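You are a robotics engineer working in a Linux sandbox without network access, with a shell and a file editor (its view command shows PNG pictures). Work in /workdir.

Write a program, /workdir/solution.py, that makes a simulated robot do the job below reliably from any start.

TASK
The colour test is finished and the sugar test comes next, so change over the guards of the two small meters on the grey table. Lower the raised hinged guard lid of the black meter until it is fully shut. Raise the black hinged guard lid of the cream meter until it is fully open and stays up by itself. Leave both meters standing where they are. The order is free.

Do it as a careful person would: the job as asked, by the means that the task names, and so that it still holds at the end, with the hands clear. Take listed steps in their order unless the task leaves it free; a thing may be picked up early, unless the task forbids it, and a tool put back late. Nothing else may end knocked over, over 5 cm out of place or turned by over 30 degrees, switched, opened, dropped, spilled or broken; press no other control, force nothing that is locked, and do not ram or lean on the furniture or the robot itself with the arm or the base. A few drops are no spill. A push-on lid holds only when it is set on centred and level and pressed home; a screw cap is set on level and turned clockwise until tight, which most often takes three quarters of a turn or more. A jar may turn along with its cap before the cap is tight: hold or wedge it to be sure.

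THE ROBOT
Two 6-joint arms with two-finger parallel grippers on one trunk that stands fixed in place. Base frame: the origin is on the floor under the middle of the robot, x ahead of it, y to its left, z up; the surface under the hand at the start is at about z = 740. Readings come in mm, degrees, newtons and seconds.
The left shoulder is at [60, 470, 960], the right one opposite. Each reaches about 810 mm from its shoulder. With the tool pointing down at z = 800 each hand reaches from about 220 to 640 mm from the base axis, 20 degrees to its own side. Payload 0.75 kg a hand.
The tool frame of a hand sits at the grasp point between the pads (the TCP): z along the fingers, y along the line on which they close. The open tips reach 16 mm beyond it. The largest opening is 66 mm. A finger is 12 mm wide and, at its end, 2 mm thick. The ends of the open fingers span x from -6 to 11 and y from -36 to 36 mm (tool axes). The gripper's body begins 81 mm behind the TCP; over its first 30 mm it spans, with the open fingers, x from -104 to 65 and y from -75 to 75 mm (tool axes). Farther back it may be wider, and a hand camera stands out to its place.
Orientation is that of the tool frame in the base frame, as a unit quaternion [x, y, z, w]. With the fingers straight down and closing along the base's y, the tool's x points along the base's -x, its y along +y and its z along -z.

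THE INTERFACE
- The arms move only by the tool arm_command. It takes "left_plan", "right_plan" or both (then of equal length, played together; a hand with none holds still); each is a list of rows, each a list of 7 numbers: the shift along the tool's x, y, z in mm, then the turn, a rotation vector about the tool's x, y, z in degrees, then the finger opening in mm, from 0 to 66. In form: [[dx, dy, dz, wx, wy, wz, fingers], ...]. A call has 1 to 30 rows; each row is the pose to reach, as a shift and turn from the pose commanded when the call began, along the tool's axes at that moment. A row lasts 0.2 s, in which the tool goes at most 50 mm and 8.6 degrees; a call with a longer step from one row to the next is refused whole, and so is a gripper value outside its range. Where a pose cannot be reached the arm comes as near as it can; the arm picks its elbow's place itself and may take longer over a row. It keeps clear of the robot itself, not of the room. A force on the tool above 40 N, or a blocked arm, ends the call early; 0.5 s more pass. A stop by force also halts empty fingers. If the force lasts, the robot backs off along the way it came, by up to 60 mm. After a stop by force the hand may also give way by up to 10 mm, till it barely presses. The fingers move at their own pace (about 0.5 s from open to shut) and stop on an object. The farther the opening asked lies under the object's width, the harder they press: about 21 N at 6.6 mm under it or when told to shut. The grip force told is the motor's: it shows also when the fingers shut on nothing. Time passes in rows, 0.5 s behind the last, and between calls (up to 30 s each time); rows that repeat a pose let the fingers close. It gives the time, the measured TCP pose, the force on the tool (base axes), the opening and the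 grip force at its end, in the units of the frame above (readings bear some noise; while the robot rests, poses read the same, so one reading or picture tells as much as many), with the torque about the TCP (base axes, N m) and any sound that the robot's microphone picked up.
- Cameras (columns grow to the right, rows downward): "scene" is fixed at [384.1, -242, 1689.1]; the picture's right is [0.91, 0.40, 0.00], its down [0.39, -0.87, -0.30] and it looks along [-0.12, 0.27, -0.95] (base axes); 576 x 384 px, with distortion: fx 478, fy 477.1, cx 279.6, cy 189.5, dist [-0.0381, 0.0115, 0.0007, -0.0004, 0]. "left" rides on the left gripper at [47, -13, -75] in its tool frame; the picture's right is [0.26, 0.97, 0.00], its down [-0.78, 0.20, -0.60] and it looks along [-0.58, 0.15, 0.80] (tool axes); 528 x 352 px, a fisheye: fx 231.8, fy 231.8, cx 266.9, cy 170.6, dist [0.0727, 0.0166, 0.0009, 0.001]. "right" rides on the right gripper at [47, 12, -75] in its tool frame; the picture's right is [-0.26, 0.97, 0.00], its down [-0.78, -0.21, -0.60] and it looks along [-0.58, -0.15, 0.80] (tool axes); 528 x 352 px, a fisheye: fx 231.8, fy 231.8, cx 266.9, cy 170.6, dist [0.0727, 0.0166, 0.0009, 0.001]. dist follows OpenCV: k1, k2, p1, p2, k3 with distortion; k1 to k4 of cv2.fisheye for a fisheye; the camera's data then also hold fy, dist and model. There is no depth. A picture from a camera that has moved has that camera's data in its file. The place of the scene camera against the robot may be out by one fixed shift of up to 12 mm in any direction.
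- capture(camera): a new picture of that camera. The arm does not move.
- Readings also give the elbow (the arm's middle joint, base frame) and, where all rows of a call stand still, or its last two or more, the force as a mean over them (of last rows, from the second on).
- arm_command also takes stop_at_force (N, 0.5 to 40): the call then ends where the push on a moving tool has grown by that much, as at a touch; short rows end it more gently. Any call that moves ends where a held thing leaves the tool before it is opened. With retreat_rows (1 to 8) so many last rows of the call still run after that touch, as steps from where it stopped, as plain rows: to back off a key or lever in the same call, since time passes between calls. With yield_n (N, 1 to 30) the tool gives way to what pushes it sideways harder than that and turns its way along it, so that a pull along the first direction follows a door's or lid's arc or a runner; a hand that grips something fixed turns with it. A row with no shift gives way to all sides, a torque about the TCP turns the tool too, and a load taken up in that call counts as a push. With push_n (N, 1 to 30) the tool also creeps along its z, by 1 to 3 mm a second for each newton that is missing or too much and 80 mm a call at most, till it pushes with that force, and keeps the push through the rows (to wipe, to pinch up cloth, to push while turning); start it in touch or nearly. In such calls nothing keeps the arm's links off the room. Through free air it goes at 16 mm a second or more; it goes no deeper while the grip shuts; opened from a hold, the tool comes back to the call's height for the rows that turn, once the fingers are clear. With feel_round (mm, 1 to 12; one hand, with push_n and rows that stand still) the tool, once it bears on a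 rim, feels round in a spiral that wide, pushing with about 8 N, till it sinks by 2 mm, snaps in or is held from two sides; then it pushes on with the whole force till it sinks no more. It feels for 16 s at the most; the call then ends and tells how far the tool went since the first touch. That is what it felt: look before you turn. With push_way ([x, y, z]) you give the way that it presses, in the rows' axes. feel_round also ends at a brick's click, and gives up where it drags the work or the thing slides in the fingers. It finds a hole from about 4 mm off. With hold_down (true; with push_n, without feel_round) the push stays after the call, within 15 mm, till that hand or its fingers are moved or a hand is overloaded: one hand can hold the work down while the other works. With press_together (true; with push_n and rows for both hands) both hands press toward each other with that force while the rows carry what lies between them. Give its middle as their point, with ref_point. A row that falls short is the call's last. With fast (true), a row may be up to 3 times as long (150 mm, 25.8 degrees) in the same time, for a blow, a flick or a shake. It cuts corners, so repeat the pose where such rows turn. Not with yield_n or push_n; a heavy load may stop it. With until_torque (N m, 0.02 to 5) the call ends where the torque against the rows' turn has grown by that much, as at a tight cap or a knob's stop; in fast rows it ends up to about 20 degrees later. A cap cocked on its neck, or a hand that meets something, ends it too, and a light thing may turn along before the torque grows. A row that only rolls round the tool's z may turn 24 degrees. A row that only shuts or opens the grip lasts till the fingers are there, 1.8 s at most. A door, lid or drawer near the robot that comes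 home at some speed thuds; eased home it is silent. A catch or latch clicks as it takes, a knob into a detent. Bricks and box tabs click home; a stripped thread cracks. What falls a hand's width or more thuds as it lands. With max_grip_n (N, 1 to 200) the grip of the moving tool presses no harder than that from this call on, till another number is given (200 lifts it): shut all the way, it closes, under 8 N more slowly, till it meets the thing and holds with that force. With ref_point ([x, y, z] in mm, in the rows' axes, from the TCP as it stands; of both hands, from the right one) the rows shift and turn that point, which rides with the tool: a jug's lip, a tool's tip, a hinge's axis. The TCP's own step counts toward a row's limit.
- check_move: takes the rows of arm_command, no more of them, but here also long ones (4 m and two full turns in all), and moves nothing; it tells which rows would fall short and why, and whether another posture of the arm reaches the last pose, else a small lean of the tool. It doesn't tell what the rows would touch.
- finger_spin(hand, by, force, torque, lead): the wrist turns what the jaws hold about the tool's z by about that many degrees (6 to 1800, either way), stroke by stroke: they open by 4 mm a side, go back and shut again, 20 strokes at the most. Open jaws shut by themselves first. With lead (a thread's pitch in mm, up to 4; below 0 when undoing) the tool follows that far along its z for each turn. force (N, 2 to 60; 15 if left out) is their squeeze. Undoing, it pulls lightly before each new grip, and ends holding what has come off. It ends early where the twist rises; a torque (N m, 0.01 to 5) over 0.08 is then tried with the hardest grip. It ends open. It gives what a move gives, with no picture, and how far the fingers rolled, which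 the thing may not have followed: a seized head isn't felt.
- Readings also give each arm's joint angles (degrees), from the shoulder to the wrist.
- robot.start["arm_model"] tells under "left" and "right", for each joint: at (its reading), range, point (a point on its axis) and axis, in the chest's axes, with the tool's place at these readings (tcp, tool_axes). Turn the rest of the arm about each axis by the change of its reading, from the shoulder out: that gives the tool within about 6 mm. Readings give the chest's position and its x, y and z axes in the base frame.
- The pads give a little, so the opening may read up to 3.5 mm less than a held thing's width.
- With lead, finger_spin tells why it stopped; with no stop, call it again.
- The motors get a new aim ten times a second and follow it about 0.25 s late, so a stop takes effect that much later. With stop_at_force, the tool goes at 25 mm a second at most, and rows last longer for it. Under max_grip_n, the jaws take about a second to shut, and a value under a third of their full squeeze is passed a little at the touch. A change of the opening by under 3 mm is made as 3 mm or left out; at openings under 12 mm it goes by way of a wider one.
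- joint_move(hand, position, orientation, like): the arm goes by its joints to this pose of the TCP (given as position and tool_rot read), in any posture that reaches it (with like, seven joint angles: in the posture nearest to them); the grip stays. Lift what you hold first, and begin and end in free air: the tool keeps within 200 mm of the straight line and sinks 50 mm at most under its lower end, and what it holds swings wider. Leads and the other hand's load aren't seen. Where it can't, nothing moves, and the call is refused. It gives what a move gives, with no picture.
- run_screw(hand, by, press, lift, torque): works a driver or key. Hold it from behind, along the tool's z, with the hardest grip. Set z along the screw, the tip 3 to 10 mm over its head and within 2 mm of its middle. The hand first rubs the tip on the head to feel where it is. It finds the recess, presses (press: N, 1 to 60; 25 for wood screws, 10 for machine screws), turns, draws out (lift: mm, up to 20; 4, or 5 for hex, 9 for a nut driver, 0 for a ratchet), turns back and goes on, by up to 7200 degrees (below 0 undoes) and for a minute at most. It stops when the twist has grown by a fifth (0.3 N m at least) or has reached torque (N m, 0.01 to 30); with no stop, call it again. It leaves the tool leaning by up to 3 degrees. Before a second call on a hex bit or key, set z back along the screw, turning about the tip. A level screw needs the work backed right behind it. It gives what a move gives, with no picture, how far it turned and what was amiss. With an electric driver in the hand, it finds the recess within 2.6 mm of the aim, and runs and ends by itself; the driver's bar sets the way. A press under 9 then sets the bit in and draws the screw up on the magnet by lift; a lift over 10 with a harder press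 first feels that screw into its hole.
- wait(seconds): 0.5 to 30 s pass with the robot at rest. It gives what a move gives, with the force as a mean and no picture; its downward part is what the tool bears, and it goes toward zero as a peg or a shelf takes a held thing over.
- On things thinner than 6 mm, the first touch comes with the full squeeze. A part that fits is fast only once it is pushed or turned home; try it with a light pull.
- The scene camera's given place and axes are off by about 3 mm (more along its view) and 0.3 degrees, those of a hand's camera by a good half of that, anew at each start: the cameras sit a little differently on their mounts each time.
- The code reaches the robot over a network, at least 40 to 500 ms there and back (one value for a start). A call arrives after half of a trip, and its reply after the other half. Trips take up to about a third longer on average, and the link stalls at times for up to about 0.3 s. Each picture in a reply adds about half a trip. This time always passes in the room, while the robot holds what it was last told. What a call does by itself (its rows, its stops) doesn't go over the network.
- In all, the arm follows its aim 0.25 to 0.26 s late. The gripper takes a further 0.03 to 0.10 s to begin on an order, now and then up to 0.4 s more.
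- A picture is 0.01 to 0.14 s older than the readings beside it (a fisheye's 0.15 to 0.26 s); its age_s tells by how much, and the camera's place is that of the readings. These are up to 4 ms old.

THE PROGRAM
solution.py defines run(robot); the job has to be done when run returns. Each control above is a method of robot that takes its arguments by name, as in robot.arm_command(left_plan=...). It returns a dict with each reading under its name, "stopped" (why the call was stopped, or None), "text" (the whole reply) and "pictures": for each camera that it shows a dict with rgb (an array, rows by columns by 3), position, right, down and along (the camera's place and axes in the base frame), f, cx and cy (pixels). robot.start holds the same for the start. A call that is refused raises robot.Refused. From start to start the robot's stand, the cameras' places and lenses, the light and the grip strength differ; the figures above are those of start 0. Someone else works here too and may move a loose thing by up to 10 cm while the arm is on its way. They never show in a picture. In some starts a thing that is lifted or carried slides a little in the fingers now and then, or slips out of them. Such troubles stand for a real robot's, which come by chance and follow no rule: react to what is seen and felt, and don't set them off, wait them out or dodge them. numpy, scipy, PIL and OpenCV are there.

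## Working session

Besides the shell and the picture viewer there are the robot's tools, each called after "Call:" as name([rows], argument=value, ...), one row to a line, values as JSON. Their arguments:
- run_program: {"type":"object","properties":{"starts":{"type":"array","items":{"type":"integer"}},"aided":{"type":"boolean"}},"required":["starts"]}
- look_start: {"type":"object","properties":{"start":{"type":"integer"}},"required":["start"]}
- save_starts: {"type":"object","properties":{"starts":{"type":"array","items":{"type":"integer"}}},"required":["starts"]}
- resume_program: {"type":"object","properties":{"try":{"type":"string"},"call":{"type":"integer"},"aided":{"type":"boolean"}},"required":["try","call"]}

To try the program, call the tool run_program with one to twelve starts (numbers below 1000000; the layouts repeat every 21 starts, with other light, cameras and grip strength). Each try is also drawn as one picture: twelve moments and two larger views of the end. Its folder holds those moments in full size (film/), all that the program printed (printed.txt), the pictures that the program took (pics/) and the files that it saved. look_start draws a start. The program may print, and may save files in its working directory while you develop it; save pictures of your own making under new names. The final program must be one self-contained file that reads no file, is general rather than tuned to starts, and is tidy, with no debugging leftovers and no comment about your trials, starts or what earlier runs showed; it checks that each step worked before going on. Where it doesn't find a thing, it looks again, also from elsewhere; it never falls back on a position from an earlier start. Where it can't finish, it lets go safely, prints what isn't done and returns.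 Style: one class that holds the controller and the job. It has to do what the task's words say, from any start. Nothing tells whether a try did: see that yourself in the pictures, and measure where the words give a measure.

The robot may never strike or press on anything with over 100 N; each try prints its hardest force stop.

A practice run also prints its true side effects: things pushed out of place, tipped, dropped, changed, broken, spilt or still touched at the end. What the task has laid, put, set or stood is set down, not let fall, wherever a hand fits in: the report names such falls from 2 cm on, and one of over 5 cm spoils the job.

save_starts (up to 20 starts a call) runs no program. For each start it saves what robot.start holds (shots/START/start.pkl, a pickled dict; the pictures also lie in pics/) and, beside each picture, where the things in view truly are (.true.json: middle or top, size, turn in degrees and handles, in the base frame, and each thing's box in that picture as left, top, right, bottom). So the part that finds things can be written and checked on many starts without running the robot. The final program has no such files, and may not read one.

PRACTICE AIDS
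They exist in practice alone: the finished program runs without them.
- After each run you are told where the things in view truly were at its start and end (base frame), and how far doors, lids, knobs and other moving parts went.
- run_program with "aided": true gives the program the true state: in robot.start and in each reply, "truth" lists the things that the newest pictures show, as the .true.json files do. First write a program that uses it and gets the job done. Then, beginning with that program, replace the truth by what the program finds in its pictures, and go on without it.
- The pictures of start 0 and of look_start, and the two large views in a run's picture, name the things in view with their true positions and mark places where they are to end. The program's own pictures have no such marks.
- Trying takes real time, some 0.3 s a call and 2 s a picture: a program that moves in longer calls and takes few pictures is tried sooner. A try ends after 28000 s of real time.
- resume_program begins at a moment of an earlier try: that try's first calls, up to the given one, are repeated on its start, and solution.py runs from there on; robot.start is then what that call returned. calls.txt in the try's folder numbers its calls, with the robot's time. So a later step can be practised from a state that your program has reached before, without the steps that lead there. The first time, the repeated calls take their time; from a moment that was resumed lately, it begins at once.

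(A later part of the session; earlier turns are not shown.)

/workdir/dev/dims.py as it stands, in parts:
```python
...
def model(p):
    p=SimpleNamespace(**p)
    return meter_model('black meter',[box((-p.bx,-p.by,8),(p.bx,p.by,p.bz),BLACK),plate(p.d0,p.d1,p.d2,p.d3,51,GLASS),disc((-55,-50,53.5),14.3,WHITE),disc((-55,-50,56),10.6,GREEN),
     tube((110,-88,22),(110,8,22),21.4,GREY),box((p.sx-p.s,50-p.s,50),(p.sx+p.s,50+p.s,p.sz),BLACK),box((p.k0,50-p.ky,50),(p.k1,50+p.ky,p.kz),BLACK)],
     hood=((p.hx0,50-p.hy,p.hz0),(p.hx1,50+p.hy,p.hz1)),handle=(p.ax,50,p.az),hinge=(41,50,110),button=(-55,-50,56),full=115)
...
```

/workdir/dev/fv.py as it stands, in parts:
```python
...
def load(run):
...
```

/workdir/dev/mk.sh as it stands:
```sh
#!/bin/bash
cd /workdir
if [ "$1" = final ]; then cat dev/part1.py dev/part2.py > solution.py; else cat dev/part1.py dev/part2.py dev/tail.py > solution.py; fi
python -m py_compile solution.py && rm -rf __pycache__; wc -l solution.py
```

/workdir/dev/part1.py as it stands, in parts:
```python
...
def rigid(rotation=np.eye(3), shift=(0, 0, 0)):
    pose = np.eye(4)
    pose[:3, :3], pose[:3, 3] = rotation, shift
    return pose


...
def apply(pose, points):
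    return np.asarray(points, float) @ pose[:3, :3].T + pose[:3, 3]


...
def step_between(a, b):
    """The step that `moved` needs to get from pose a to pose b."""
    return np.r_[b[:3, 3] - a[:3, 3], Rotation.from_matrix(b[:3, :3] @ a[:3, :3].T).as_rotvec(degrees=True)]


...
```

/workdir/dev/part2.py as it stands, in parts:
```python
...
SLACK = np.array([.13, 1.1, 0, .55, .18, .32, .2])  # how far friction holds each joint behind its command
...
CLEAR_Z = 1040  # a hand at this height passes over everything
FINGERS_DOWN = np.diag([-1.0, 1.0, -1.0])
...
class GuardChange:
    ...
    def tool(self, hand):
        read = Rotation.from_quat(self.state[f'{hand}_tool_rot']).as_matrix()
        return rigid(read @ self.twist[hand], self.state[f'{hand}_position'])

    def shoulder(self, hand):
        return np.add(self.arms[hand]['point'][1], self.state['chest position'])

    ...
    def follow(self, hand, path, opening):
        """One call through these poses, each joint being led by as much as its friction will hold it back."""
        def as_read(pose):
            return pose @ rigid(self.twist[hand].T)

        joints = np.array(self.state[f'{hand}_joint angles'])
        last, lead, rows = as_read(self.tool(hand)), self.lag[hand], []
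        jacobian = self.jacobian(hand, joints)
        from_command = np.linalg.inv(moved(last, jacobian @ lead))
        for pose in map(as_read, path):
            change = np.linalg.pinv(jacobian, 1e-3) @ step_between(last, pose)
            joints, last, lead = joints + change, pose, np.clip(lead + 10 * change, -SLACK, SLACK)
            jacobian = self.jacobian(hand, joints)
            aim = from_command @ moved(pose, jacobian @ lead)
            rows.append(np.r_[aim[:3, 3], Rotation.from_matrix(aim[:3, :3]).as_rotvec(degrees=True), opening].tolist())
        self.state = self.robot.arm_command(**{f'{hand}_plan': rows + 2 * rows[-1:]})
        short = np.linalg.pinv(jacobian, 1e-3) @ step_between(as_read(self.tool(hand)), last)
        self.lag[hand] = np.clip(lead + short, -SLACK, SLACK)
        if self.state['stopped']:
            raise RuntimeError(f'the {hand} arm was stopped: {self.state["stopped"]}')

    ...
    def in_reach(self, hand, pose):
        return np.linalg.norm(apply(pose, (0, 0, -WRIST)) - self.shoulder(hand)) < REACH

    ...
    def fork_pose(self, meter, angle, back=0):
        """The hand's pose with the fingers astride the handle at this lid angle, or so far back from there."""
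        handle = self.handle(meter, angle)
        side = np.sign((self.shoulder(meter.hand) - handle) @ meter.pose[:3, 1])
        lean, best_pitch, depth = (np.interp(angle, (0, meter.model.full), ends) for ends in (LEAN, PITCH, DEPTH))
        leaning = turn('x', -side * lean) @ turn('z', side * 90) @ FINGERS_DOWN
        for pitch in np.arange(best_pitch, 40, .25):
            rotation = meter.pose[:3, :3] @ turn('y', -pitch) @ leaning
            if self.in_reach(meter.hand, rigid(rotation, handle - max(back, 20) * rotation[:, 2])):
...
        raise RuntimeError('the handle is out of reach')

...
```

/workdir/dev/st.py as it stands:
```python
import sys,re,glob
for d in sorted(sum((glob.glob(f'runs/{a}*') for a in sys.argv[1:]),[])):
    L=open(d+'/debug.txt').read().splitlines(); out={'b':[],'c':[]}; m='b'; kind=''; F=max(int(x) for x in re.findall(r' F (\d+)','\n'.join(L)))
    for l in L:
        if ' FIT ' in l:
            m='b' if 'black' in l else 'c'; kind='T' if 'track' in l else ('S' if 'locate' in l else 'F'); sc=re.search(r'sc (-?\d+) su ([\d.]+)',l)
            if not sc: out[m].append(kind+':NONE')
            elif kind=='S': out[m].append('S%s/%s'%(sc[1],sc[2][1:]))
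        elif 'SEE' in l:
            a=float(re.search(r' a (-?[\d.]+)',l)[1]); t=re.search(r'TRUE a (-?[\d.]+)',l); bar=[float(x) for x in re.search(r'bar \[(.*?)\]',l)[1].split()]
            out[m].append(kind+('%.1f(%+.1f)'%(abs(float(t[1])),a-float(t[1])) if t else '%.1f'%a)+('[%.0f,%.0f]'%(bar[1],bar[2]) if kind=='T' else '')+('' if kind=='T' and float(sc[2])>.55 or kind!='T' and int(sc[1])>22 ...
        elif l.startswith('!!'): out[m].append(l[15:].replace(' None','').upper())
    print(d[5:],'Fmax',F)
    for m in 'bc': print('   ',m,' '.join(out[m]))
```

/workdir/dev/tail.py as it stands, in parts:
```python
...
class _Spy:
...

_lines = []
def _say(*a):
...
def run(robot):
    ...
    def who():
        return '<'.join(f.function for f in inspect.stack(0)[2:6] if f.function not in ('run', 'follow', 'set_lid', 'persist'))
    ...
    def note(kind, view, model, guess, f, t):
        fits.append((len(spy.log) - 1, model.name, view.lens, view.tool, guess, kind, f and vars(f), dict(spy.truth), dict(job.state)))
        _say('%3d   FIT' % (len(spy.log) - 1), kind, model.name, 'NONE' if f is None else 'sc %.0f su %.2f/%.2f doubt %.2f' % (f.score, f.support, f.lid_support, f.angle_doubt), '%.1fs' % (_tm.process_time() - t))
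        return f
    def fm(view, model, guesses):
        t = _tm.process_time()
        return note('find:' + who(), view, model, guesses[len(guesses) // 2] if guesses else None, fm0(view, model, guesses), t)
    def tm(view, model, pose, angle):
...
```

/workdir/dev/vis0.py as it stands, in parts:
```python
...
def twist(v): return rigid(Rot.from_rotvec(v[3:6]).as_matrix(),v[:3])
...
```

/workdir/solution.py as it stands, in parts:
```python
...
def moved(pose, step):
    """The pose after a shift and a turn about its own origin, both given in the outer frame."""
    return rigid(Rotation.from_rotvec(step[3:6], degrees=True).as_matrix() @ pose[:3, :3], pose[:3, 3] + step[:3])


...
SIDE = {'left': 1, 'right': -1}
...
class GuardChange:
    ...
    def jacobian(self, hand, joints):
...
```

```bash
cd /workdir; cat runs/00[89]*/debug.txt | grep ' F 3[2-9] ' | awk '{print}' | sed 's/err \[[^]]*\]//' | sort -t F -k2 | cut -c1-150 | tail -45
```

```text
 13  34.9 r go<take_handle 1 to [ 538.8 -167.5  931.2]  F 32 w 27.9 0.0 J [ 21  46   0  51  35  84 109]
 12  35.6 r go<take_handle 6 to [ 538.1 -164.7  924.5]  F 32 w 27.9 0.0 J [ 21  52   0  40  34  93 111]
 68 155.8 l go<travel<park 6 to [ 477.2  135.  1040. ]  F 32 w 65.8 0.0 J [ 26  38   0  44  38  99 127]
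  4  19.8 r go<travel<approach 25 to [ 524.3 -216.6 1040. ]  F 32 w 66.0 0.0 J [ 17  39   0  41  32 101 116]
 66 168.6 l go<travel<park 5 to [ 518.9  182.9 1040. ]  F 32 w 66.0 0.0 J [ 19  38   0  44  36  97 116]
  5  18.9 r go<travel<approach 3 to [ 517.3 -256.5  985.1]  F 32 w 66.1 0.0 J [ 12  38   0  56  34  98 110]
  4  17.3 r go<travel<approach 26 to [ 517.3 -256.5 1040. ]  F 32 w 66.1 0.0 J [ 12  39   0  43  36 108 116]
  5  21.5 r go<travel<approach 3 to [ 551.  -215.3  988.3]  F 32 w 66.1 0.0 J [ 16  46   0  40  32  97 113]
  5  22.0 r go<travel<approach 3 to [ 551.9 -196.5  989.7]  F 32 w 66.1 0.0 J [ 19  46   0  39  31  94 114]
 66 153.9 l go<travel<park 6 to [ 474.2  132.9 1040. ]  F 32 w 66.1 0.1 J [ 27  38   0  43  35 100 127]
 63 146.3 l go<let_go 6 to [507.7 104.9 940.5]  F 33 w 22.4 0.0 J [ 28  52   0  35  34  94 124]
 64 147.5 l go<let_go 6 to [511.  105.9 946.8]  F 33 w 23.2 0.2 J [ 27  52   0  34  38  94 124]
 65 175.3 l go<let_go 5 to [554.  153.9 938.1]  F 33 w 23.6 0.0 J [ 22  56   0  27  32  96 118]
 58 151.7 l let_go 4 to [541.6 122.3 895.3]  F 33 w 23.6 1.9 J [ 24  55   0  41  36  84 112]
 11  33.3 r grip<take_handle 3 to [ 542.3 -181.   952.5]  F 33 w 27.9 0.1 J [ 20  48   0  41  32  94 109]
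 13  36.8 r go<take_handle 1 to [ 541.7 -170.2  931.9]  F 33 w 28.0 0.0 J [ 20  52   0  40  36  94 118]
 71 183.1 l go<travel<approach 1 to [ 519.2  186.6 1040. ]  F 33 w 65.8 0.1 J [ 21  33   0  50  29  91 114]
  7  26.0 r go<approach 4 to [ 544.8 -186.2  948.4]  F 33 w 66.0 0.0 J [ 20  52   0  36  30  97 116]
  7  26.8 r go<approach 3 to [ 544.9 -184.5  961.7]  F 33 w 66.0 0.2 J [ 19  45   0  48  35  88 113]
  4  19.4 r go<travel<approach 24 to [ 525.5 -207.8 1040. ]  F 33 w 66.1 0.1 J [ 18  35   0  49  31  93 113]
 65 164.4 l go<let_go 3 to [546.3 140.4 915. ]  F 34 w 22.9 0.0 J [ 24  54   0  37  32  89 114]
 60 149.7 l let_go 4 to [541.4 119.5 894.3]  F 34 w 23.4 1.0 J [ 25  54   0  43  36  82 112]
 60 162.3 l let_go 4 to [538.5 119.1 884.5]  F 34 w 23.4 1.9 J [ 26  55   0  40  31  84 115]
 61 141.9 l go<let_go 2 to [491.9  74.7 896.8]  F 34 w 23.5 0.5 J [ 30  53   0  45  38  84 121]
 12  39.0 r go<take_handle 7 to [ 538.3 -167.6  927.9]  F 34 w 28.1 0.1 J [ 20  50   0  44  36  90 119]
 57 133.7 l swing 18 to [486.5  73.6 872.8]  F 35 w 14.6 3.8 J [ 33  56   0  41  32  87 119]
 65 158.6 l go<let_go 5 to [554.7 155.1 953. ]  F 35 w 22.9 0.0 J [ 21  52   0  33  36  93 116]
 58 137.9 l let_go 4 to [486.5  70.1 883.7]  F 35 w 23.1 2.2 J [ 32  54   0  44  34  84 122]
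 12  37.7 r go<take_handle 2 to [ 537.4 -168.4  929.8]  F 35 w 28.0 0.1 J [ 21  46   0  51  35  85 116]
  9  28.4 r go<approach 2 to [ 544.4 -182.3  955.9]  F 35 w 66.0 0.0 J [ 20  49   0  40  32  95 109]
 56 133.9 l swing 17 to [485.6  72.  883.3]  F 36 w 14.0 3.2 J [ 32  53   0  46  34  83 122]
 63 143.5 l go<let_go 3 to [499.6  93.3 905. ]  F 36 w 22.6 0.1 J [ 30  54   0  37  31  91 120]
 61 164.1 l go<let_go 2 to [540.1 123.1 891.3]  F 36 w 23.1 0.5 J [ 26  55   0  40  31  84 115]
 58 157.6 l swing 18 to [538.3 120.2 887.1]  F 37 w 14.3 2.5 J [ 26  54   0  43  31  82 114]
 59 135.1 l swing 15 to [540.  123.7 893.7]  F 37 w 14.6 5.2 J [ 25  51   0  48  35  79 110]
  8  27.6 r go<approach 2 to [ 544.8 -186.2  948.4]  F 37 w 66.0 0.1 J [ 20  52   0  37  30  96 116]
  9  30.6 r go<approach 2 to [ 545.8 -187.5  960.4]  F 38 w 66.1 0.2 J [ 18  46   0  44  35  92 118]
```

```bash
cd /workdir; cat > dev/fr.py <<'E'
import sys,pickle,glob; sys.path.insert(0,'.')
from solution import *
np.set_printoptions(precision=2,suppress=True,linewidth=170)
ALL=[]
for d in sorted(sum((glob.glob(f'runs/{a}*') for a in sys.argv[1:]),[])):
    C=pickle.load(open(d+'/calls.pkl','rb')); G=GuardChange(SimpleNamespace(start=C[0][2])); out=d[5:]
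    for h in SIDE:
        T=[];Fm=0
        for n,k,r in C:
            if n!='arm_command' or h+'_plan' not in k or r[h+'_finger_force']>.5: continue
            q=np.array(r[h+'_joint angles']); J=G.jacobian(h,q); J=np.r_[J[:3]*180/np.pi/1000,J[3:]]
            tau=J.T@np.r_[r[h+'_force'],r[h+'_ft_torque']]; T.append(tau); Fm=max(Fm,np.linalg.norm(r[h+'_force'])); ALL.append((d,h,q,tau,r[h+'_force']))
        T=np.array(T)[:,[0,1,3,4,5,6]]; out+=' | %s %s %s F%.0f'%(h[0],T.min(0)[:3],T.max(0)[:3],Fm)
    print(out)
pickle.dump(ALL,open('dev/tau.pkl','wb'))
E
python dev/fr.py 007 008 009
```

```text
007_start1 | l [-3.11 -2.75 -4.83] [1.72 4.07 4.91] F27 | r [-2.39 -3.26 -6.76] [3.42 3.39 6.68] F35
007_start2 | l [-1.1  -2.22 -3.64] [2.55 3.74 5.35] F21 | r [-3.04 -3.56 -6.02] [3.02 4.05 6.24] F29
007_start3 | l [-3.58 -2.89 -5.73] [3.32 4.2  5.3 ] F29 | r [-2.52 -3.26 -4.84] [1.84 3.55 4.18] F20
007_start4 | l [-2.31 -2.19 -4.93] [2.01 4.34 5.39] F25 | r [-3.09 -3.14 -6.19] [2.73 4.06 6.41] F30
007_start5 | l [-2.3  -2.52 -3.93] [3.03 4.09 5.71] F23 | r [-3.04 -3.   -5.28] [1.62 3.43 3.72] F26
007_start7 | l [-0.79 -2.96 -4.66] [3.54 4.91 6.44] F27 | r [-2.73 -3.26 -5.45] [2.67 3.73 5.51] F26
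008_start10 | l [-1.88 -2.73 -3.74] [2.95 4.05 5.43] F27 | r [-3.23 -3.12 -5.82] [2.85 3.58 6.08] F29
008_start11 | l [-2.58 -2.83 -5.82] [3.72 4.76 6.16] F30 | r [-3.88 -3.36 -6.07] [2.33 3.63 6.68] F29
008_start12 | l [-3.96 -2.71 -5.85] [2.94 3.73 5.58] F29 | r [-3.39 -2.97 -5.43] [2.42 3.19 5.4 ] F26
008_start13 | l [-2.9  -2.43 -6.23] [3.35 5.05 6.8 ] F31 | r [-3.93 -2.91 -6.54] [2.69 4.3  6.3 ] F32
008_start14 | l [-2.42 -2.24 -3.84] [2.87 3.48 4.87] F22 | r [-2.69 -3.46 -5.55] [3.02 3.24 6.19] F30
008_start6 | l [-3.6  -2.72 -6.36] [2.89 3.06 6.21] F36 | r [-2.68 -2.56 -5.09] [2.82 3.05 5.21] F26
008_start8 | l [-4.26 -1.83 -5.38] [2.97 3.85 5.41] F30 | r [-2.7  -3.12 -5.14] [2.58 4.25 5.96] F28
008_start9 | l [-3.02 -3.59 -6.83] [2.76 4.67 6.33] F33 | r [-3.53 -3.41 -6.51] [3.43 4.04 7.3 ] F35
009_start21 | l [-2.87 -3.28 -5.91] [3.7  4.28 6.32] F33 | r [-3.89 -2.71 -6.16] [3.11 4.34 6.25] F32
009_start22 | l [-3.47 -2.5  -5.98] [3.26 4.08 5.81] F34 | r [-3.53 -3.07 -6.58] [3.42 3.84 6.61] F37
009_start24 | l [-3.33 -2.82 -5.94] [3.89 4.44 5.95] F34 | r [-3.27 -2.69 -5.39] [2.38 3.06 5.04] F27
009_start25 | l [-2.05 -2.51 -5.52] [3.5  4.38 5.64] F29 | r [-3.23 -3.34 -6.29] [2.92 3.65 6.71] F35
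009_start28 | l [-3.44 -3.09 -5.6 ] [4.43 4.56 6.5 ] F35 | r [-3.48 -3.   -5.87] [2.87 4.06 6.01] F33
009_start30 | l [-2.48 -2.5  -5.15] [3.56 4.2  6.21] F33 | r [-4.12 -3.29 -7.09] [4.01 4.44 7.07] F38
009_start32 | l [-3.08 -2.54 -5.87] [4.19 4.65 6.44] F32 | r [-4.33 -3.29 -6.27] [3.34 4.02 6.41] F33
009_start9 | l [-3.02 -2.69 -6.34] [3.98 4.9  6.21] F36 | r [-2.81 -3.43 -5.96] [3.07 4.15 6.56] F32
```

```bash
cd /workdir; python - <<'E'
import pickle,numpy as np
np.set_printoptions(precision=1,suppress=True,linewidth=170)
A=pickle.load(open('dev/tau.pkl','rb'))
e=np.array([a[2][3] for a in A]); F=np.array([np.linalg.norm(a[4]) for a in A]); tau=np.array([a[3] for a in A])
for lo in list(range(25,70,4))+[80,90,100,110]:
    m=(e>=lo)&(e<lo+4)
    if m.any(): print(lo,m.sum(),np.sort(F[m])[-7:],'tau max',np.abs(tau[m]).max(0))
E
```

```text
25 3 [12.2 13.6 32.6] tau max [3.6 3.  0.  5.4 0.2 6.  0. ]
29 11 [ 7.8  7.9  8.9 12.  21.  27.1 29.2] tau max [2.9 4.2 0.  5.2 0.6 5.6 0.1]
33 15 [14.8 22.3 24.8 32.6 32.9 33.1 35.1] tau max [4.4 4.6 0.  6.6 0.8 6.5 0.1]
37 33 [32.5 32.9 34.1 34.7 36.1 36.4 37. ] tau max [3.6 4.9 0.  6.7 0.9 6.9 0.1]
41 72 [31.7 31.8 32.1 32.2 34.3 34.6 37.6] tau max [4.2 4.8 0.  7.1 0.9 7.  0.1]
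45 81 [30.  30.  30.1 30.2 31.3 33.  34.3] tau max [4.3 5.  0.  6.7 0.9 6.5 0.1]
49 67 [29.5 29.8 30.3 32.5 32.7 33.1 34.7] tau max [4.3 4.9 0.  7.3 1.  6.5 0.1]
53 36 [27.3 27.3 27.6 28.8 29.  29.2 31.5] tau max [3.4 3.8 0.  6.4 0.9 6.  0.1]
57 24 [25.7 25.8 25.9 26.6 27.  27.1 29. ] tau max [4.  4.1 0.  6.4 1.2 5.5 0.1]
61 31 [26.1 26.2 27.1 28.1 28.1 28.2 29.1] tau max [3.7 4.3 0.  6.8 1.  5.4 0.1]
65 24 [21.7 22.6 22.8 23.3 25.6 26.  28.2] tau max [3.9 3.1 0.  6.2 0.9 5.2 0.1]
69 11 [ 7.   7.1  8.   8.2  8.2 21.4 26.4] tau max [3.  3.3 0.  6.  0.6 4.7 0.1]
80 19 [21.1 21.3 21.4 22.1 22.8 23.7 23.8] tau max [2.7 1.6 0.  6.  0.6 4.2 0.1]
90 12 [16.5 16.8 16.8 17.3 17.4 18.8 20. ] tau max [2.  2.8 0.  5.5 0.6 3.5 0.1]
100 18 [11.8 12.5 12.6 12.7 17.4 17.5 18.5] tau max [1.2 4.2 0.  5.5 0.3 3.1 0.1]
110 95 [17.1 17.1 17.3 17.4 17.5 17.7 17.8] tau max [1.2 4.4 0.  4.7 0.5 3.1 0.1]
```

```bash
cd /workdir; python - <<'E'
s=open('dev/part2.py').read()
def rep(a,b):
    global s
    assert s.count(a)==1,(a,s.count(a))
    s=s.replace(a,b)
rep("WRIST, REACH = 200, 585  # from the TCP back to the wrist, and from the shoulder to the wrist at most\n",
    "WRIST = 200  # from the TCP back to the wrist\nREACH = 576  # from the shoulder to the wrist at most; in a straighter arm, friction reads as a large force\n")
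rep("""    def shoulder(self, hand):""","""    def as_read(self, hand, pose):
        return pose @ rigid(self.twist[hand].T)

    def shoulder(self, hand):""")
rep("""        def as_read(pose):
            return pose @ rigid(self.twist[hand].T)

""","")
rep("last, lead, rows = as_read(self.tool(hand)), self.lag[hand], []","last, lead, rows = self.as_read(hand, self.tool(hand)), self.lag[hand], []")
rep("for pose in map(as_read, path):","for pose in [self.as_read(hand, pose) for pose in path]:")
rep("step_between(as_read(self.tool(hand)), last)","step_between(self.as_read(hand, self.tool(hand)), last)")
rep("np.linalg.norm(apply(pose, (0, 0, -WRIST)) - self.shoulder(hand)) < REACH","np.linalg.norm(apply(self.as_read(hand, pose), (0, 0, -WRIST)) - self.shoulder(hand)) < REACH")
rep("""            if self.in_reach(meter.hand, rigid(rotation, handle - max(back, 20) * rotation[:, 2])):
                return rigid(rotation, handle - (back + depth) * rotation[:, 2])
""","""            pose = rigid(rotation, handle - (back + depth) * rotation[:, 2])
            if self.in_reach(meter.hand, pose):
                return pose
""")
open('dev/part2.py','w').write(s)
E
dev/mk.sh; for d in runs/009*; do echo $d $(grep ' l .*let_go' $d/debug.txt | tail -1 | sed 's/.*J//') $(grep ' r .*take_handle' $d/debug.txt | tail -1 | sed 's/.*J//'); done
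```

```text
736 solution.py
runs/009_start21 [ 28 52 0 35 34 94 124] [ 19 36 0 75 38 78 106]
runs/009_start22 [ 22 55 0 31 32 95 116] [ 24 53 0 44 31 89 116]
runs/009_start24 [ 27 52 0 36 37 93 124] [ 20 38 0 71 34 83 100]
runs/009_start25 [ 22 51 0 36 31 90 119] [ 23 53 0 43 34 89 110]
runs/009_start28 [ 21 52 0 35 36 92 116] [ 22 53 0 43 36 90 117]
runs/009_start30 [ 22 56 0 28 32 97 118] [ 22 51 0 47 37 87 119]
runs/009_start32 [ 20 53 0 30 36 95 115] [ 22 49 0 51 37 83 113]
runs/009_start9 [ 23 54 0 30 31 94 118] [ 22 50 0 48 37 86 118]
```

```bash
cd /workdir; python - <<'E'
t=open('dev/tail.py').read()
t=t.replace("        return note('find:' + who(), view,","""        if _TEST == 'noscene' and view.tool is None:
            return None
        if _TEST == 'moved' and view.tool is None and model.name not in _done:
            _done.add(model.name); f = fm0(view, model, guesses); a = spy.start['left_position'][0] * 7.7 + len(_done)
            f.pose = moved(f.pose, np.array([-abs(70 * np.cos(a)), 90 * np.sin(a), 0, 0, 0, 20 * np.cos(3 * a)])); return f
        return note('find:' + who(), view,""")
t=t.replace("_lines = []","_lines = []; _done = set(); _TEST = None")
open('dev/tail.py','w').write(t)
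E
dev/mk.sh; sed -i "s/_TEST = None/_TEST = 'moved'/" solution.py
```

```text
741 solution.py
```

Call:
run_program(starts=[30,22,34,27], aided=true)

```text
start 30: the program ran to its end; ended at 222 s after 78 calls; force stops 0; side effects: none; picture: runs/010_start30/film.png
truly, at the start (base frame, mm): colour meter lid middle [480.0, -150.0, 903.0], turned to 115.0 degrees (shut 0.0, open 115.0); refractometer lid middle [418.0, 120.0, 820.0], turned to -0.0 degrees (shut 0.0, open 110.0); colour meter power switch middle [433.0, -250.0, 803.0], turned to 0.0 degrees (shut 0.0, open 90.0); colour meter read button middle [375.0, -250.0, 793.0], slid to -0.0 (shut 0.0, open 4.0); refractometer zero button middle [378.0, 45.0, 788.0], slid to -0.0 (shut 0.0, open 4.0); colour meter middle [451.0, -200.0, 794.0], turned -90.0 degrees; refractometer power switch middle [440.0, 20.0, 798.0], turned to 0.0 degrees (shut 0.0, open 90.0); refractometer read button middle [378.0, -5.0, 788.0], slid to -0.0 (shut 0.0, open 4.0); refractometer middle [430.0, 70.0, 783.0], turned -90.0 degrees
truly, at the end (base frame, mm): colour meter lid middle [420.0, -150.0, 836.0], turned to -0.0 degrees (shut 0.0, open 115.0); refractometer lid middle [490.0, 120.0, 884.0], turned to 110.0 degrees (shut 0.0, open 110.0); colour meter read button middle [375.0, -250.0, 793.0], slid to -0.0 (shut 0.0, open 4.0); colour meter power switch middle [433.0, -250.0, 803.0], turned to 0.0 degrees (shut 0.0, open 90.0); colour meter middle [451.0, -200.0, 794.0], turned -90.0 degrees
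truly, parts that move: colour meter lid turns from 0 (shut) to 115 (open) degrees: 115 at the start, -0 to 115 on the way, -0 at the end; refractometer lid turns from 0 (shut) to 110 (open) degrees: -0 at the start, -0 to 110 on the way, 110 at the end; colour meter power switch turns from 0 (shut) to 90 (open) degrees: 0 at the start, 0 to 0 on the way, 0 at the end; colour meter read button slides from 0 (shut) to 4 (open) mm: -0 at the start, -0 to -0 on the way, -0 at the end; refractometer zero button slides from 0 (shut) to 4 (open) mm: -0 at the start, -0 to -0 on the way, -0 at the end; refractometer power switch turns from 0 (shut) to 90 (open) degrees: 0 at the start, 0 to 0 on the way, 0 at the end; refractometer read button slides from 0 (shut) to 4 (open) mm: -0 at the start, -0 to -0 on the way, -0 at the end
The lid of the black meter is fully shut.
The lid of the cream meter is fully open.

start 22: the program ran to its end; ended at 209 s after 79 calls; force stops 0; side effects: none; picture: runs/010_start22/film.png
truly, at the start (base frame, mm): colour meter lid middle [480.0, -150.0, 903.0], turned to 115.0 degrees (shut 0.0, open 115.0); refractometer lid middle [418.0, 120.0, 820.0], turned to -0.0 degrees (shut 0.0, open 110.0); refractometer zero button middle [378.0, 45.0, 788.0], slid to -0.0 (shut 0.0, open 4.0); refractometer read button middle [378.0, -5.0, 788.0], slid to -0.0 (shut 0.0, open 4.0); refractometer power switch middle [440.0, 20.0, 798.0], turned to 0.0 degrees (shut 0.0, open 90.0); refractometer middle [430.0, 70.0, 783.0], turned -90.0 degrees
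truly, at the end (base frame, mm): colour meter lid middle [417.0, -150.0, 836.0], turned to -0.0 degrees (shut 0.0, open 115.0); refractometer lid middle [490.0, 121.0, 884.0], turned to 110.0 degrees (shut 0.0, open 110.0); colour meter read button middle [374.0, -250.0, 793.0], slid to -0.0 (shut 0.0, open 4.0); colour meter power switch middle [432.0, -249.0, 803.0], turned to 0.0 degrees (shut 0.0, open 90.0); colour meter middle [450.0, -199.0, 794.0], turned -89.0 degrees
truly, parts that move: colour meter lid turns from 0 (shut) to 115 (open) degrees: 115 at the start, -0 to 115 on the way, -0 at the end; refractometer lid turns from 0 (shut) to 110 (open) degrees: -0 at the start, -0 to 110 on the way, 110 at the end; refractometer zero button slides from 0 (shut) to 4 (open) mm: -0 at the start, -0 to -0 on the way, -0 at the end; refractometer read button slides from 0 (shut) to 4 (open) mm: -0 at the start, -0 to -0 on the way, -0 at the end; refractometer power switch turns from 0 (shut) to 90 (open) degrees: 0 at the start, 0 to 0 on the way, 0 at the end; colour meter read button slides from 0 (shut) to 4 (open) mm: -0 at the start, -0 to -0 on the way, -0 at the end; colour meter power switch turns from 0 (shut) to 90 (open) degrees: 0 at the start, 0 to 0 on the way, 0 at the end
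The lid of the black meter is fully shut.
The lid of the cream meter is fully open.

start 34: the program ran to its end; ended at 224 s after 82 calls; force stops 0; side effects: none; picture: runs/010_start34/film.png
truly, at the start (base frame, mm): colour meter lid middle [480.0, -150.0, 903.0], turned to 115.0 degrees (shut 0.0, open 115.0); refractometer lid middle [418.0, 120.0, 820.0], turned to -0.0 degrees (shut 0.0, open 110.0); refractometer zero button middle [378.0, 45.0, 788.0], slid to -0.0 (shut 0.0, open 4.0); refractometer power switch middle [440.0, 20.0, 798.0], turned to 0.0 degrees (shut 0.0, open 90.0); refractometer read button middle [378.0, -5.0, 788.0], slid to -0.0 (shut 0.0, open 4.0); refractometer middle [430.0, 70.0, 783.0], turned -90.0 degrees; colour meter read button middle [375.0, -250.0, 793.0], slid to -0.0 (shut 0.0, open 4.0); colour meter power switch middle [433.0, -250.0, 803.0], turned to 0.0 degrees (shut 0.0, open 90.0); colour meter middle [451.0, -200.0, 794.0], turned -90.0 degrees
truly, at the end (base frame, mm): colour meter lid middle [419.0, -150.0, 836.0], turned to -0.0 degrees (shut 0.0, open 115.0); refractometer lid middle [490.0, 120.0, 884.0], turned to 110.0 degrees (shut 0.0, open 110.0); colour meter read button middle [375.0, -250.0, 793.0], slid to -0.0 (shut 0.0, open 4.0); colour meter power switch middle [433.0, -250.0, 803.0], turned to 0.0 degrees (shut 0.0, open 90.0); colour meter middle [451.0, -200.0, 794.0], turned -90.0 degrees
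truly, parts that move: colour meter lid turns from 0 (shut) to 115 (open) degrees: 115 at the start, -0 to 115 on the way, -0 at the end; refractometer lid turns from 0 (shut) to 110 (open) degrees: -0 at the start, -0 to 110 on the way, 110 at the end; refractometer zero button slides from 0 (shut) to 4 (open) mm: -0 at the start, -0 to -0 on the way, -0 at the end; refractometer power switch turns from 0 (shut) to 90 (open) degrees: 0 at the start, 0 to 0 on the way, 0 at the end; refractometer read button slides from 0 (shut) to 4 (open) mm: -0 at the start, -0 to -0 on the way, -0 at the end; colour meter read button slides from 0 (shut) to 4 (open) mm: -0 at the start, -0 to -0 on the way, -0 at the end; colour meter power switch turns from 0 (shut) to 90 (open) degrees: 0 at the start, 0 to 0 on the way, 0 at the end
The lid of the black meter is fully shut.
The lid of the cream meter is fully open.

start 27: the program ran to its end; ended at 185 s after 77 calls; force stops 0; side effects: none; picture: runs/010_start27/film.png
truly, at the start (base frame, mm): colour meter lid middle [430.0, -200.0, 903.0], turned to 115.0 degrees (shut 0.0, open 115.0); refractometer lid middle [368.0, 70.0, 820.0], turned to -0.0 degrees (shut 0.0, open 110.0); refractometer zero button middle [328.0, -5.0, 788.0], slid to -0.0 (shut 0.0, open 4.0); refractometer power switch middle [390.0, -30.0, 798.0], turned to 0.0 degrees (shut 0.0, open 90.0); colour meter power switch middle [383.0, -300.0, 803.0], turned to 0.0 degrees (shut 0.0, open 90.0); refractometer read button middle [328.0, -55.0, 788.0], slid to -0.0 (shut 0.0, open 4.0); refractometer middle [380.0, 20.0, 783.0], turned -90.0 degrees; colour meter read button middle [325.0, -300.0, 793.0], slid to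 -0.0 (shut 0.0, open 4.0); colour meter middle [401.0, -250.0, 794.0], turned -90.0 degrees
truly, at the end (base frame, mm): colour meter lid middle [367.0, -200.0, 836.0], turned to -0.0 degrees (shut 0.0, open 115.0); refractometer lid middle [440.0, 70.0, 884.0], turned to 110.0 degrees (shut 0.0, open 110.0); colour meter read button middle [324.0, -300.0, 793.0], slid to -0.0 (shut 0.0, open 4.0); colour meter power switch middle [382.0, -299.0, 803.0], turned to 0.0 degrees (shut 0.0, open 90.0); colour meter middle [399.0, -249.0, 794.0], turned -89.0 degrees
truly, parts that move: colour meter lid turns from 0 (shut) to 115 (open) degrees: 115 at the start, -0 to 115 on the way, -0 at the end; refractometer lid turns from 0 (shut) to 110 (open) degrees: -0 at the start, -0 to 110 on the way, 110 at the end; refractometer zero button slides from 0 (shut) to 4 (open) mm: -0 at the start, -0 to -0 on the way, -0 at the end; refractometer power switch turns from 0 (shut) to 90 (open) degrees: 0 at the start, 0 to 0 on the way, 0 at the end; colour meter power switch turns from 0 (shut) to 90 (open) degrees: 0 at the start, 0 to 0 on the way, 0 at the end; refractometer read button slides from 0 (shut) to 4 (open) mm: -0 at the start, -0 to -0 on the way, -0 at the end; colour meter read button slides from 0 (shut) to 4 (open) mm: -0 at the start, -0 to -0 on the way, -0 at the end
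The lid of the black meter is fully shut.
The lid of the cream meter is fully open.
```

```bash
cd /workdir; python dev/st.py 010; for d in runs/010*; do echo $d $(grep ' l swing' $d/debug.txt | sed 's/.* w \([0-9.]*\) \([0-9.]*\) J.*/\1:\2/' | tail -n +5| tr '\n' ' ') '|' $(grep ' l .*let_go' $d/debug.txt | sed 's/.* w \([0-9.]*\) \([0-9.]*\) J.*/\2/' | tr '\n' ' ') '|' $(grep ' l .*let_go' $d/debug.txt | tail -1 | sed 's/.*J//'); done; sed -i "s/_TEST = 'moved'$/_TEST = 'noscene'/" solution.py; grep -n "_TEST =" solution.py
```

```text
010_start22 Fmax 29
    b F115.0(+0.0) F115.0(+1.1) F115.0(-0.6) T113.1(-0.8)[0,2] T82.0(-0.2)[-2,-1] T53.0(-0.5)[-2,2] T24.1(-0.8)[-2,6] T8.5(+0.4)[-2,2] THUD T0.0(-2.5)[2,6] F0.0(+0.5)
    c F:NONE S79/.86 F0.0(-0.2) F0.0(-0.2) T0.3(+0.3)[2,-3] T27.5(-0.6)[2,-1] T55.6(-0.4)[2,-1] T84.8(-0.4)[1,-1] T105.7(-0.1)[-0,1] T110.0(+0.0)[2,-4] F110.0(+0.4)
010_start27 Fmax 33
    b F115.0(-0.6) F115.0(+0.1) F115.0(+0.1) T114.7(-0.8)[1,1] T83.7(+3.4)[-1,-1] T54.5(-0.3)[-1,4] T23.5(-0.1)[-2,6] T6.4(+0.1)[-2,5] T0.0(-1.6)[2,-1] F0.0(+0.3)
    c F:NONE S84/.84 F0.0(-0.9) F0.0(-1.3) T2.3(+0.2)[2,-6] T32.0(-0.8)[1,-2] T60.4(-0.4)[-0,-1] T88.6(-0.6)[-0,-1] T101.4(+0.2)[-1,-0] T110.0(-0.2)[1,-5] F110.0(-1.0)
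010_start30 Fmax 32
    b F:NONE S37/.68 F115.0(+0.2) F115.0(-0.5) T114.8(-0.1)[-0,2] T87.5(+2.0)[-1,1]<7/0.55> T60.5(-0.8)[-1,4] T33.4(-0.1)[-1,5] T11.1(-1.0)[-1,5] THUD T0.0(-1.2)[0,2] F0.0(+0.3)
    c F0.0(+0.5) F0.0(-0.2) F0.0(+0.0) T0.0(+0.0)[1,-0] T24.0(-0.1)[3,2] T51.8(-0.4)[4,1] T80.4(-0.6)[3,-0] T102.7(+0.4)[3,0] T110.0(-0.4)[3,3] F110.0(+0.3)
010_start34 Fmax 35
    b F:NONE S47/.72 F115.0(+1.3) F115.0(-0.3) T114.8(+0.0)[0,4] T86.2(+1.5)[-2,-0] T59.8(+0.3)[-1,3] T33.2(+0.3)[-1,4] T10.2(-0.3)[-1,5] T0.0(-1.7)[1,2] F0.0(+0.1)
    c F0.0(-1.1) F0.0(+0.5) F0.0(-0.1) T1.9(+0.6)[1,-2] T30.5(-0.3)[1,1] T57.4(-0.7)[0,1] T85.2(-0.2)[-0,2] T101.7(+0.0)[-0,3] T110.0(-0.1)[1,4] F110.0(+0.9)
runs/010_start22 14.1:3.6 | 2.8 0.0 0.1 1.5 0.0 0.1 0.1 0.0 | [ 22 51 0 38 31 90 113]
runs/010_start27 13.8:2.8 | 3.2 0.8 0.3 0.1 0.0 0.1 0.1 0.1 | [ 29 49 0 41 29 90 117]
runs/010_start30 14.8:4.2 | 1.5 1.4 1.4 1.4 0.0 0.0 0.1 0.1 | [ 23 50 0 38 31 90 115]
runs/010_start34 14.6:4.9 | 2.5 0.3 0.8 0.0 0.1 0.0 0.1 0.1 | [ 23 47 0 41 29 88 113]
682:_lines = []; _done = set(); _TEST = 'noscene'
716:        if _TEST == 'noscene' and view.tool is None:
718:        if _TEST == 'moved' and view.tool is None and model.name not in _done:
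```

Call:
run_program(starts=[15,42,43], aided=true)

```text
start 15: the program ran to its end; ended at 183 s after 72 calls; force stops 0; side effects: none; picture: runs/011_start15/film.png
truly, at the start (base frame, mm): colour meter lid middle [430.0, -150.0, 903.0], turned to 115.0 degrees (shut 0.0, open 115.0); refractometer lid middle [368.0, 120.0, 820.0], turned to -0.0 degrees (shut 0.0, open 110.0); colour meter power switch middle [383.0, -250.0, 803.0], turned to 0.0 degrees (shut 0.0, open 90.0); refractometer zero button middle [328.0, 45.0, 788.0], slid to -0.0 (shut 0.0, open 4.0); colour meter read button middle [325.0, -250.0, 793.0], slid to -0.0 (shut 0.0, open 4.0); refractometer read button middle [328.0, -5.0, 788.0], slid to -0.0 (shut 0.0, open 4.0); colour meter middle [401.0, -200.0, 794.0], turned -90.0 degrees; refractometer power switch middle [390.0, 20.0, 798.0], turned to 0.0 degrees (shut 0.0, open 90.0); refractometer middle [380.0, 70.0, 783.0], turned -90.0 degrees
truly, at the end (base frame, mm): colour meter lid middle [369.0, -150.0, 836.0], turned to -0.0 degrees (shut 0.0, open 115.0); refractometer lid middle [440.0, 120.0, 884.0], turned to 110.0 degrees (shut 0.0, open 110.0); colour meter read button middle [325.0, -250.0, 793.0], slid to -0.0 (shut 0.0, open 4.0); colour meter power switch middle [383.0, -250.0, 803.0], turned to 0.0 degrees (shut 0.0, open 90.0); colour meter middle [401.0, -200.0, 794.0], turned -90.0 degrees
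truly, parts that move: colour meter lid turns from 0 (shut) to 115 (open) degrees: 115 at the start, -0 to 115 on the way, -0 at the end; refractometer lid turns from 0 (shut) to 110 (open) degrees: -0 at the start, -0 to 110 on the way, 110 at the end; colour meter power switch turns from 0 (shut) to 90 (open) degrees: 0 at the start, 0 to 0 on the way, 0 at the end; refractometer zero button slides from 0 (shut) to 4 (open) mm: -0 at the start, -0 to -0 on the way, -0 at the end; colour meter read button slides from 0 (shut) to 4 (open) mm: -0 at the start, -0 to -0 on the way, -0 at the end; refractometer read button slides from 0 (shut) to 4 (open) mm: -0 at the start, -0 to -0 on the way, -0 at the end; refractometer power switch turns from 0 (shut) to 90 (open) degrees: 0 at the start, 0 to 0 on the way, 0 at the end
The lid of the black meter is fully shut.
The lid of the cream meter is fully open.

start 42: the program ran to its end; ended at 181 s after 74 calls; force stops 0; side effects: none; picture: runs/011_start42/film.png
truly, at the start (base frame, mm): colour meter lid middle [430.0, -200.0, 903.0], turned to 115.0 degrees (shut 0.0, open 115.0); refractometer lid middle [368.0, 70.0, 820.0], turned to -0.0 degrees (shut 0.0, open 110.0); refractometer power switch middle [390.0, -30.0, 798.0], turned to 0.0 degrees (shut 0.0, open 90.0); refractometer zero button middle [328.0, -5.0, 788.0], slid to -0.0 (shut 0.0, open 4.0); refractometer read button middle [328.0, -55.0, 788.0], slid to -0.0 (shut 0.0, open 4.0); refractometer middle [380.0, 20.0, 783.0], turned -90.0 degrees; colour meter power switch middle [383.0, -300.0, 803.0], turned to 0.0 degrees (shut 0.0, open 90.0); colour meter read button middle [325.0, -300.0, 793.0], slid to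 -0.0 (shut 0.0, open 4.0); colour meter middle [401.0, -250.0, 794.0], turned -90.0 degrees
truly, at the end (base frame, mm): colour meter lid middle [369.0, -200.0, 836.0], turned to -0.0 degrees (shut 0.0, open 115.0); refractometer lid middle [441.0, 70.0, 884.0], turned to 110.0 degrees (shut 0.0, open 110.0); colour meter read button middle [325.0, -300.0, 793.0], slid to -0.0 (shut 0.0, open 4.0); colour meter power switch middle [383.0, -300.0, 803.0], turned to 0.0 degrees (shut 0.0, open 90.0); colour meter middle [401.0, -250.0, 794.0], turned -90.0 degrees
truly, parts that move: colour meter lid turns from 0 (shut) to 115 (open) degrees: 115 at the start, -0 to 115 on the way, -0 at the end; refractometer lid turns from 0 (shut) to 110 (open) degrees: -0 at the start, -0 to 110 on the way, 110 at the end; refractometer power switch turns from 0 (shut) to 90 (open) degrees: 0 at the start, 0 to 0 on the way, 0 at the end; refractometer zero button slides from 0 (shut) to 4 (open) mm: -0 at the start, -0 to -0 on the way, -0 at the end; refractometer read button slides from 0 (shut) to 4 (open) mm: -0 at the start, -0 to -0 on the way, -0 at the end; colour meter power switch turns from 0 (shut) to 90 (open) degrees: 0 at the start, 0 to 0 on the way, 0 at the end; colour meter read button slides from 0 (shut) to 4 (open) mm: -0 at the start, -0 to -0 on the way, -0 at the end
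The lid of the black meter is fully shut.
The lid of the cream meter is fully open.

start 43: the program ran to its end; ended at 197 s after 77 calls; force stops 0; side effects: none; picture: runs/011_start43/film.png
truly, at the start (base frame, mm): colour meter lid middle [480.0, -150.0, 903.0], turned to 115.0 degrees (shut 0.0, open 115.0); refractometer lid middle [418.0, 120.0, 820.0], turned to -0.0 degrees (shut 0.0, open 110.0); refractometer zero button middle [378.0, 45.0, 788.0], slid to -0.0 (shut 0.0, open 4.0); refractometer power switch middle [440.0, 20.0, 798.0], turned to 0.0 degrees (shut 0.0, open 90.0); refractometer read button middle [378.0, -5.0, 788.0], slid to -0.0 (shut 0.0, open 4.0); colour meter read button middle [375.0, -250.0, 793.0], slid to -0.0 (shut 0.0, open 4.0); refractometer middle [430.0, 70.0, 783.0], turned -90.0 degrees; colour meter power switch middle [433.0, -250.0, 803.0], turned to 0.0 degrees (shut 0.0, open 90.0); colour meter middle [451.0, -200.0, 794.0], turned -90.0 degrees
truly, at the end (base frame, mm): colour meter lid middle [420.0, -150.0, 836.0], turned to -0.0 degrees (shut 0.0, open 115.0); refractometer lid middle [491.0, 120.0, 884.0], turned to 110.0 degrees (shut 0.0, open 110.0); colour meter read button middle [375.0, -250.0, 793.0], slid to -0.0 (shut 0.0, open 4.0); colour meter power switch middle [433.0, -250.0, 803.0], turned to 0.0 degrees (shut 0.0, open 90.0); colour meter middle [451.0, -200.0, 794.0], turned -90.0 degrees
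truly, parts that move: colour meter lid turns from 0 (shut) to 115 (open) degrees: 115 at the start, -0 to 115 on the way, -0 at the end; refractometer lid turns from 0 (shut) to 110 (open) degrees: -0 at the start, -0 to 110 on the way, 110 at the end; refractometer zero button slides from 0 (shut) to 4 (open) mm: -0 at the start, -0 to -0 on the way, -0 at the end; refractometer power switch turns from 0 (shut) to 90 (open) degrees: 0 at the start, 0 to 0 on the way, 0 at the end; refractometer read button slides from 0 (shut) to 4 (open) mm: -0 at the start, -0 to -0 on the way, -0 at the end; colour meter read button slides from 0 (shut) to 4 (open) mm: -0 at the start, -0 to -0 on the way, -0 at the end; colour meter power switch turns from 0 (shut) to 90 (open) degrees: 0 at the start, 0 to 0 on the way, 0 at the end
The lid of the black meter is fully shut.
The lid of the cream meter is fully open.
```

```bash
cd /workdir; python dev/st.py 011; grep -h -A1 'FIT find:.*locate' runs/011*/debug.txt | cut -c1-170 | grep -v '^--' | head -40
```

```text
011_start15 Fmax 32
    b S40/.84 S115.0(-6.7) F115.0(-0.4) F115.0(+0.1) T115.0(-0.2)[2,0] T86.7(+1.8)[-0,4] T59.2(-0.3)[0,1] T32.4(+0.4)[0,4] T9.7(+0.6)[-0,2] THUD T0.0(-1.5)[4,1] F0.0(+0.2)
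    c S52/.82 S0.0(+0.2) F0.0(-0.4) F0.0(-0.3) T0.0(+0.8)[2,-3] T26.4(-0.4)[2,1] T54.4(-0.9)[2,0] T82.6(-0.7)[2,0] T103.1(-0.3)[1,2] T110.0(-0.1)[2,-0] F110.0(-0.8)
011_start42 Fmax 36
    b S39/.75 S115.0(+0.0) F115.0(+0.0) F115.0(+0.4) T114.3(-0.2)[-2,-2] T85.6(+3.4)[-4,-1]<8/0.53> T58.6(+0.3)[-3,3] T30.3(+0.8)[-4,3] T8.3(+0.4)[-4,2] T0.0(-1.7)[1,-2] F0.0(+0.3)
    c S51/.81 S0.0(-0.4) F0.0(-0.9) F0.0(-1.0) T0.0(-0.1)[1,0] T26.0(-0.9)[1,5] T53.7(-0.5)[1,1] T80.5(+0.0)[-1,-1] T101.2(+0.3)[-0,2] T110.0(+0.6)[1,3] F110.0(-0.8)
011_start43 Fmax 32
    b S39/.78 S115.0(-1.7) F115.0(+0.0) F115.0(-0.6) T115.0(-1.1)[-1,3] T88.8(+2.1)[-0,2] T61.9(+0.2)[-0,3] T34.5(+0.0)[-1,4] T10.7(-0.5)[-1,4] THUD T0.0(-1.2)[1,-1] F0.0(+0.3)
    c S26/.70 S0.0(-1.6) F0.0(-0.4) F0.0(-0.8) T0.2(+0.5)[3,-3] T27.5(-0.7)[2,1] T54.7(-0.3)[2,-0] T82.2(-0.2)[1,-1] T101.6(+1.2)[1,-0] T110.0(+0.0)[2,-2] F110.0(+0.0)
  5   FIT find:locate<approach black meter sc 40 su 0.84/0.91 doubt 4.84 3.3s
      SEE locate<approach a 108.3 pos [ 372.6 -194.5  743.4] twist [ 2.5 -1.   0. ] bar [-148.2  105.8  138.8] TRUE a 115.0 at [401.0, -200.0] yaw 0
 40   FIT find:locate<approach cream meter sc 52 su 0.82/0.80 doubt 0.96 2.4s
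      SEE locate<approach a 0.2 pos [386.7  75.2 735.9] twist [2.3 1.  0. ] bar [ -49.  -110.1  185.8] TRUE a -0.0 at [380.0, 70.0] yaw 0
  5   FIT find:locate<approach black meter sc 39 su 0.75/0.80 doubt 0.99 3.1s
      SEE locate<approach a 115.0 pos [ 371.  -253.2  736.1] twist [ 1.5  0.2 -0. ] bar [-161.7   39.2  153.4] TRUE a 115.0 at [401.0, -250.0] yaw 0
 40   FIT find:locate<approach cream meter sc 51 su 0.81/0.77 doubt 0.88 2.5s
      SEE locate<approach a -0.4 pos [377.8  17.8 742.4] twist [1.4 0.9 0. ] bar [ -33.2 -169.   183.1] TRUE a -0.0 at [380.0, 20.0] yaw 0
  5   FIT find:locate<approach black meter sc 39 su 0.78/0.76 doubt 1.38 3.4s
      SEE locate<approach a 113.3 pos [ 429.7 -198.9  737.8] twist [-3.4  2.1 -0.1] bar [-225.8   85.8  142.7] TRUE a 115.0 at [451.0, -200.0] yaw 0
 42   FIT find:locate<approach cream meter sc 26 su 0.70/0.63 doubt 2.38 2.5s
      SEE locate<approach a -1.6 pos [399.4  63.5 738. ] twist [1.  6.  0.1] bar [ -80.1 -124.3  177.3] TRUE a -0.0 at [430.0, 70.0] yaw 0
```

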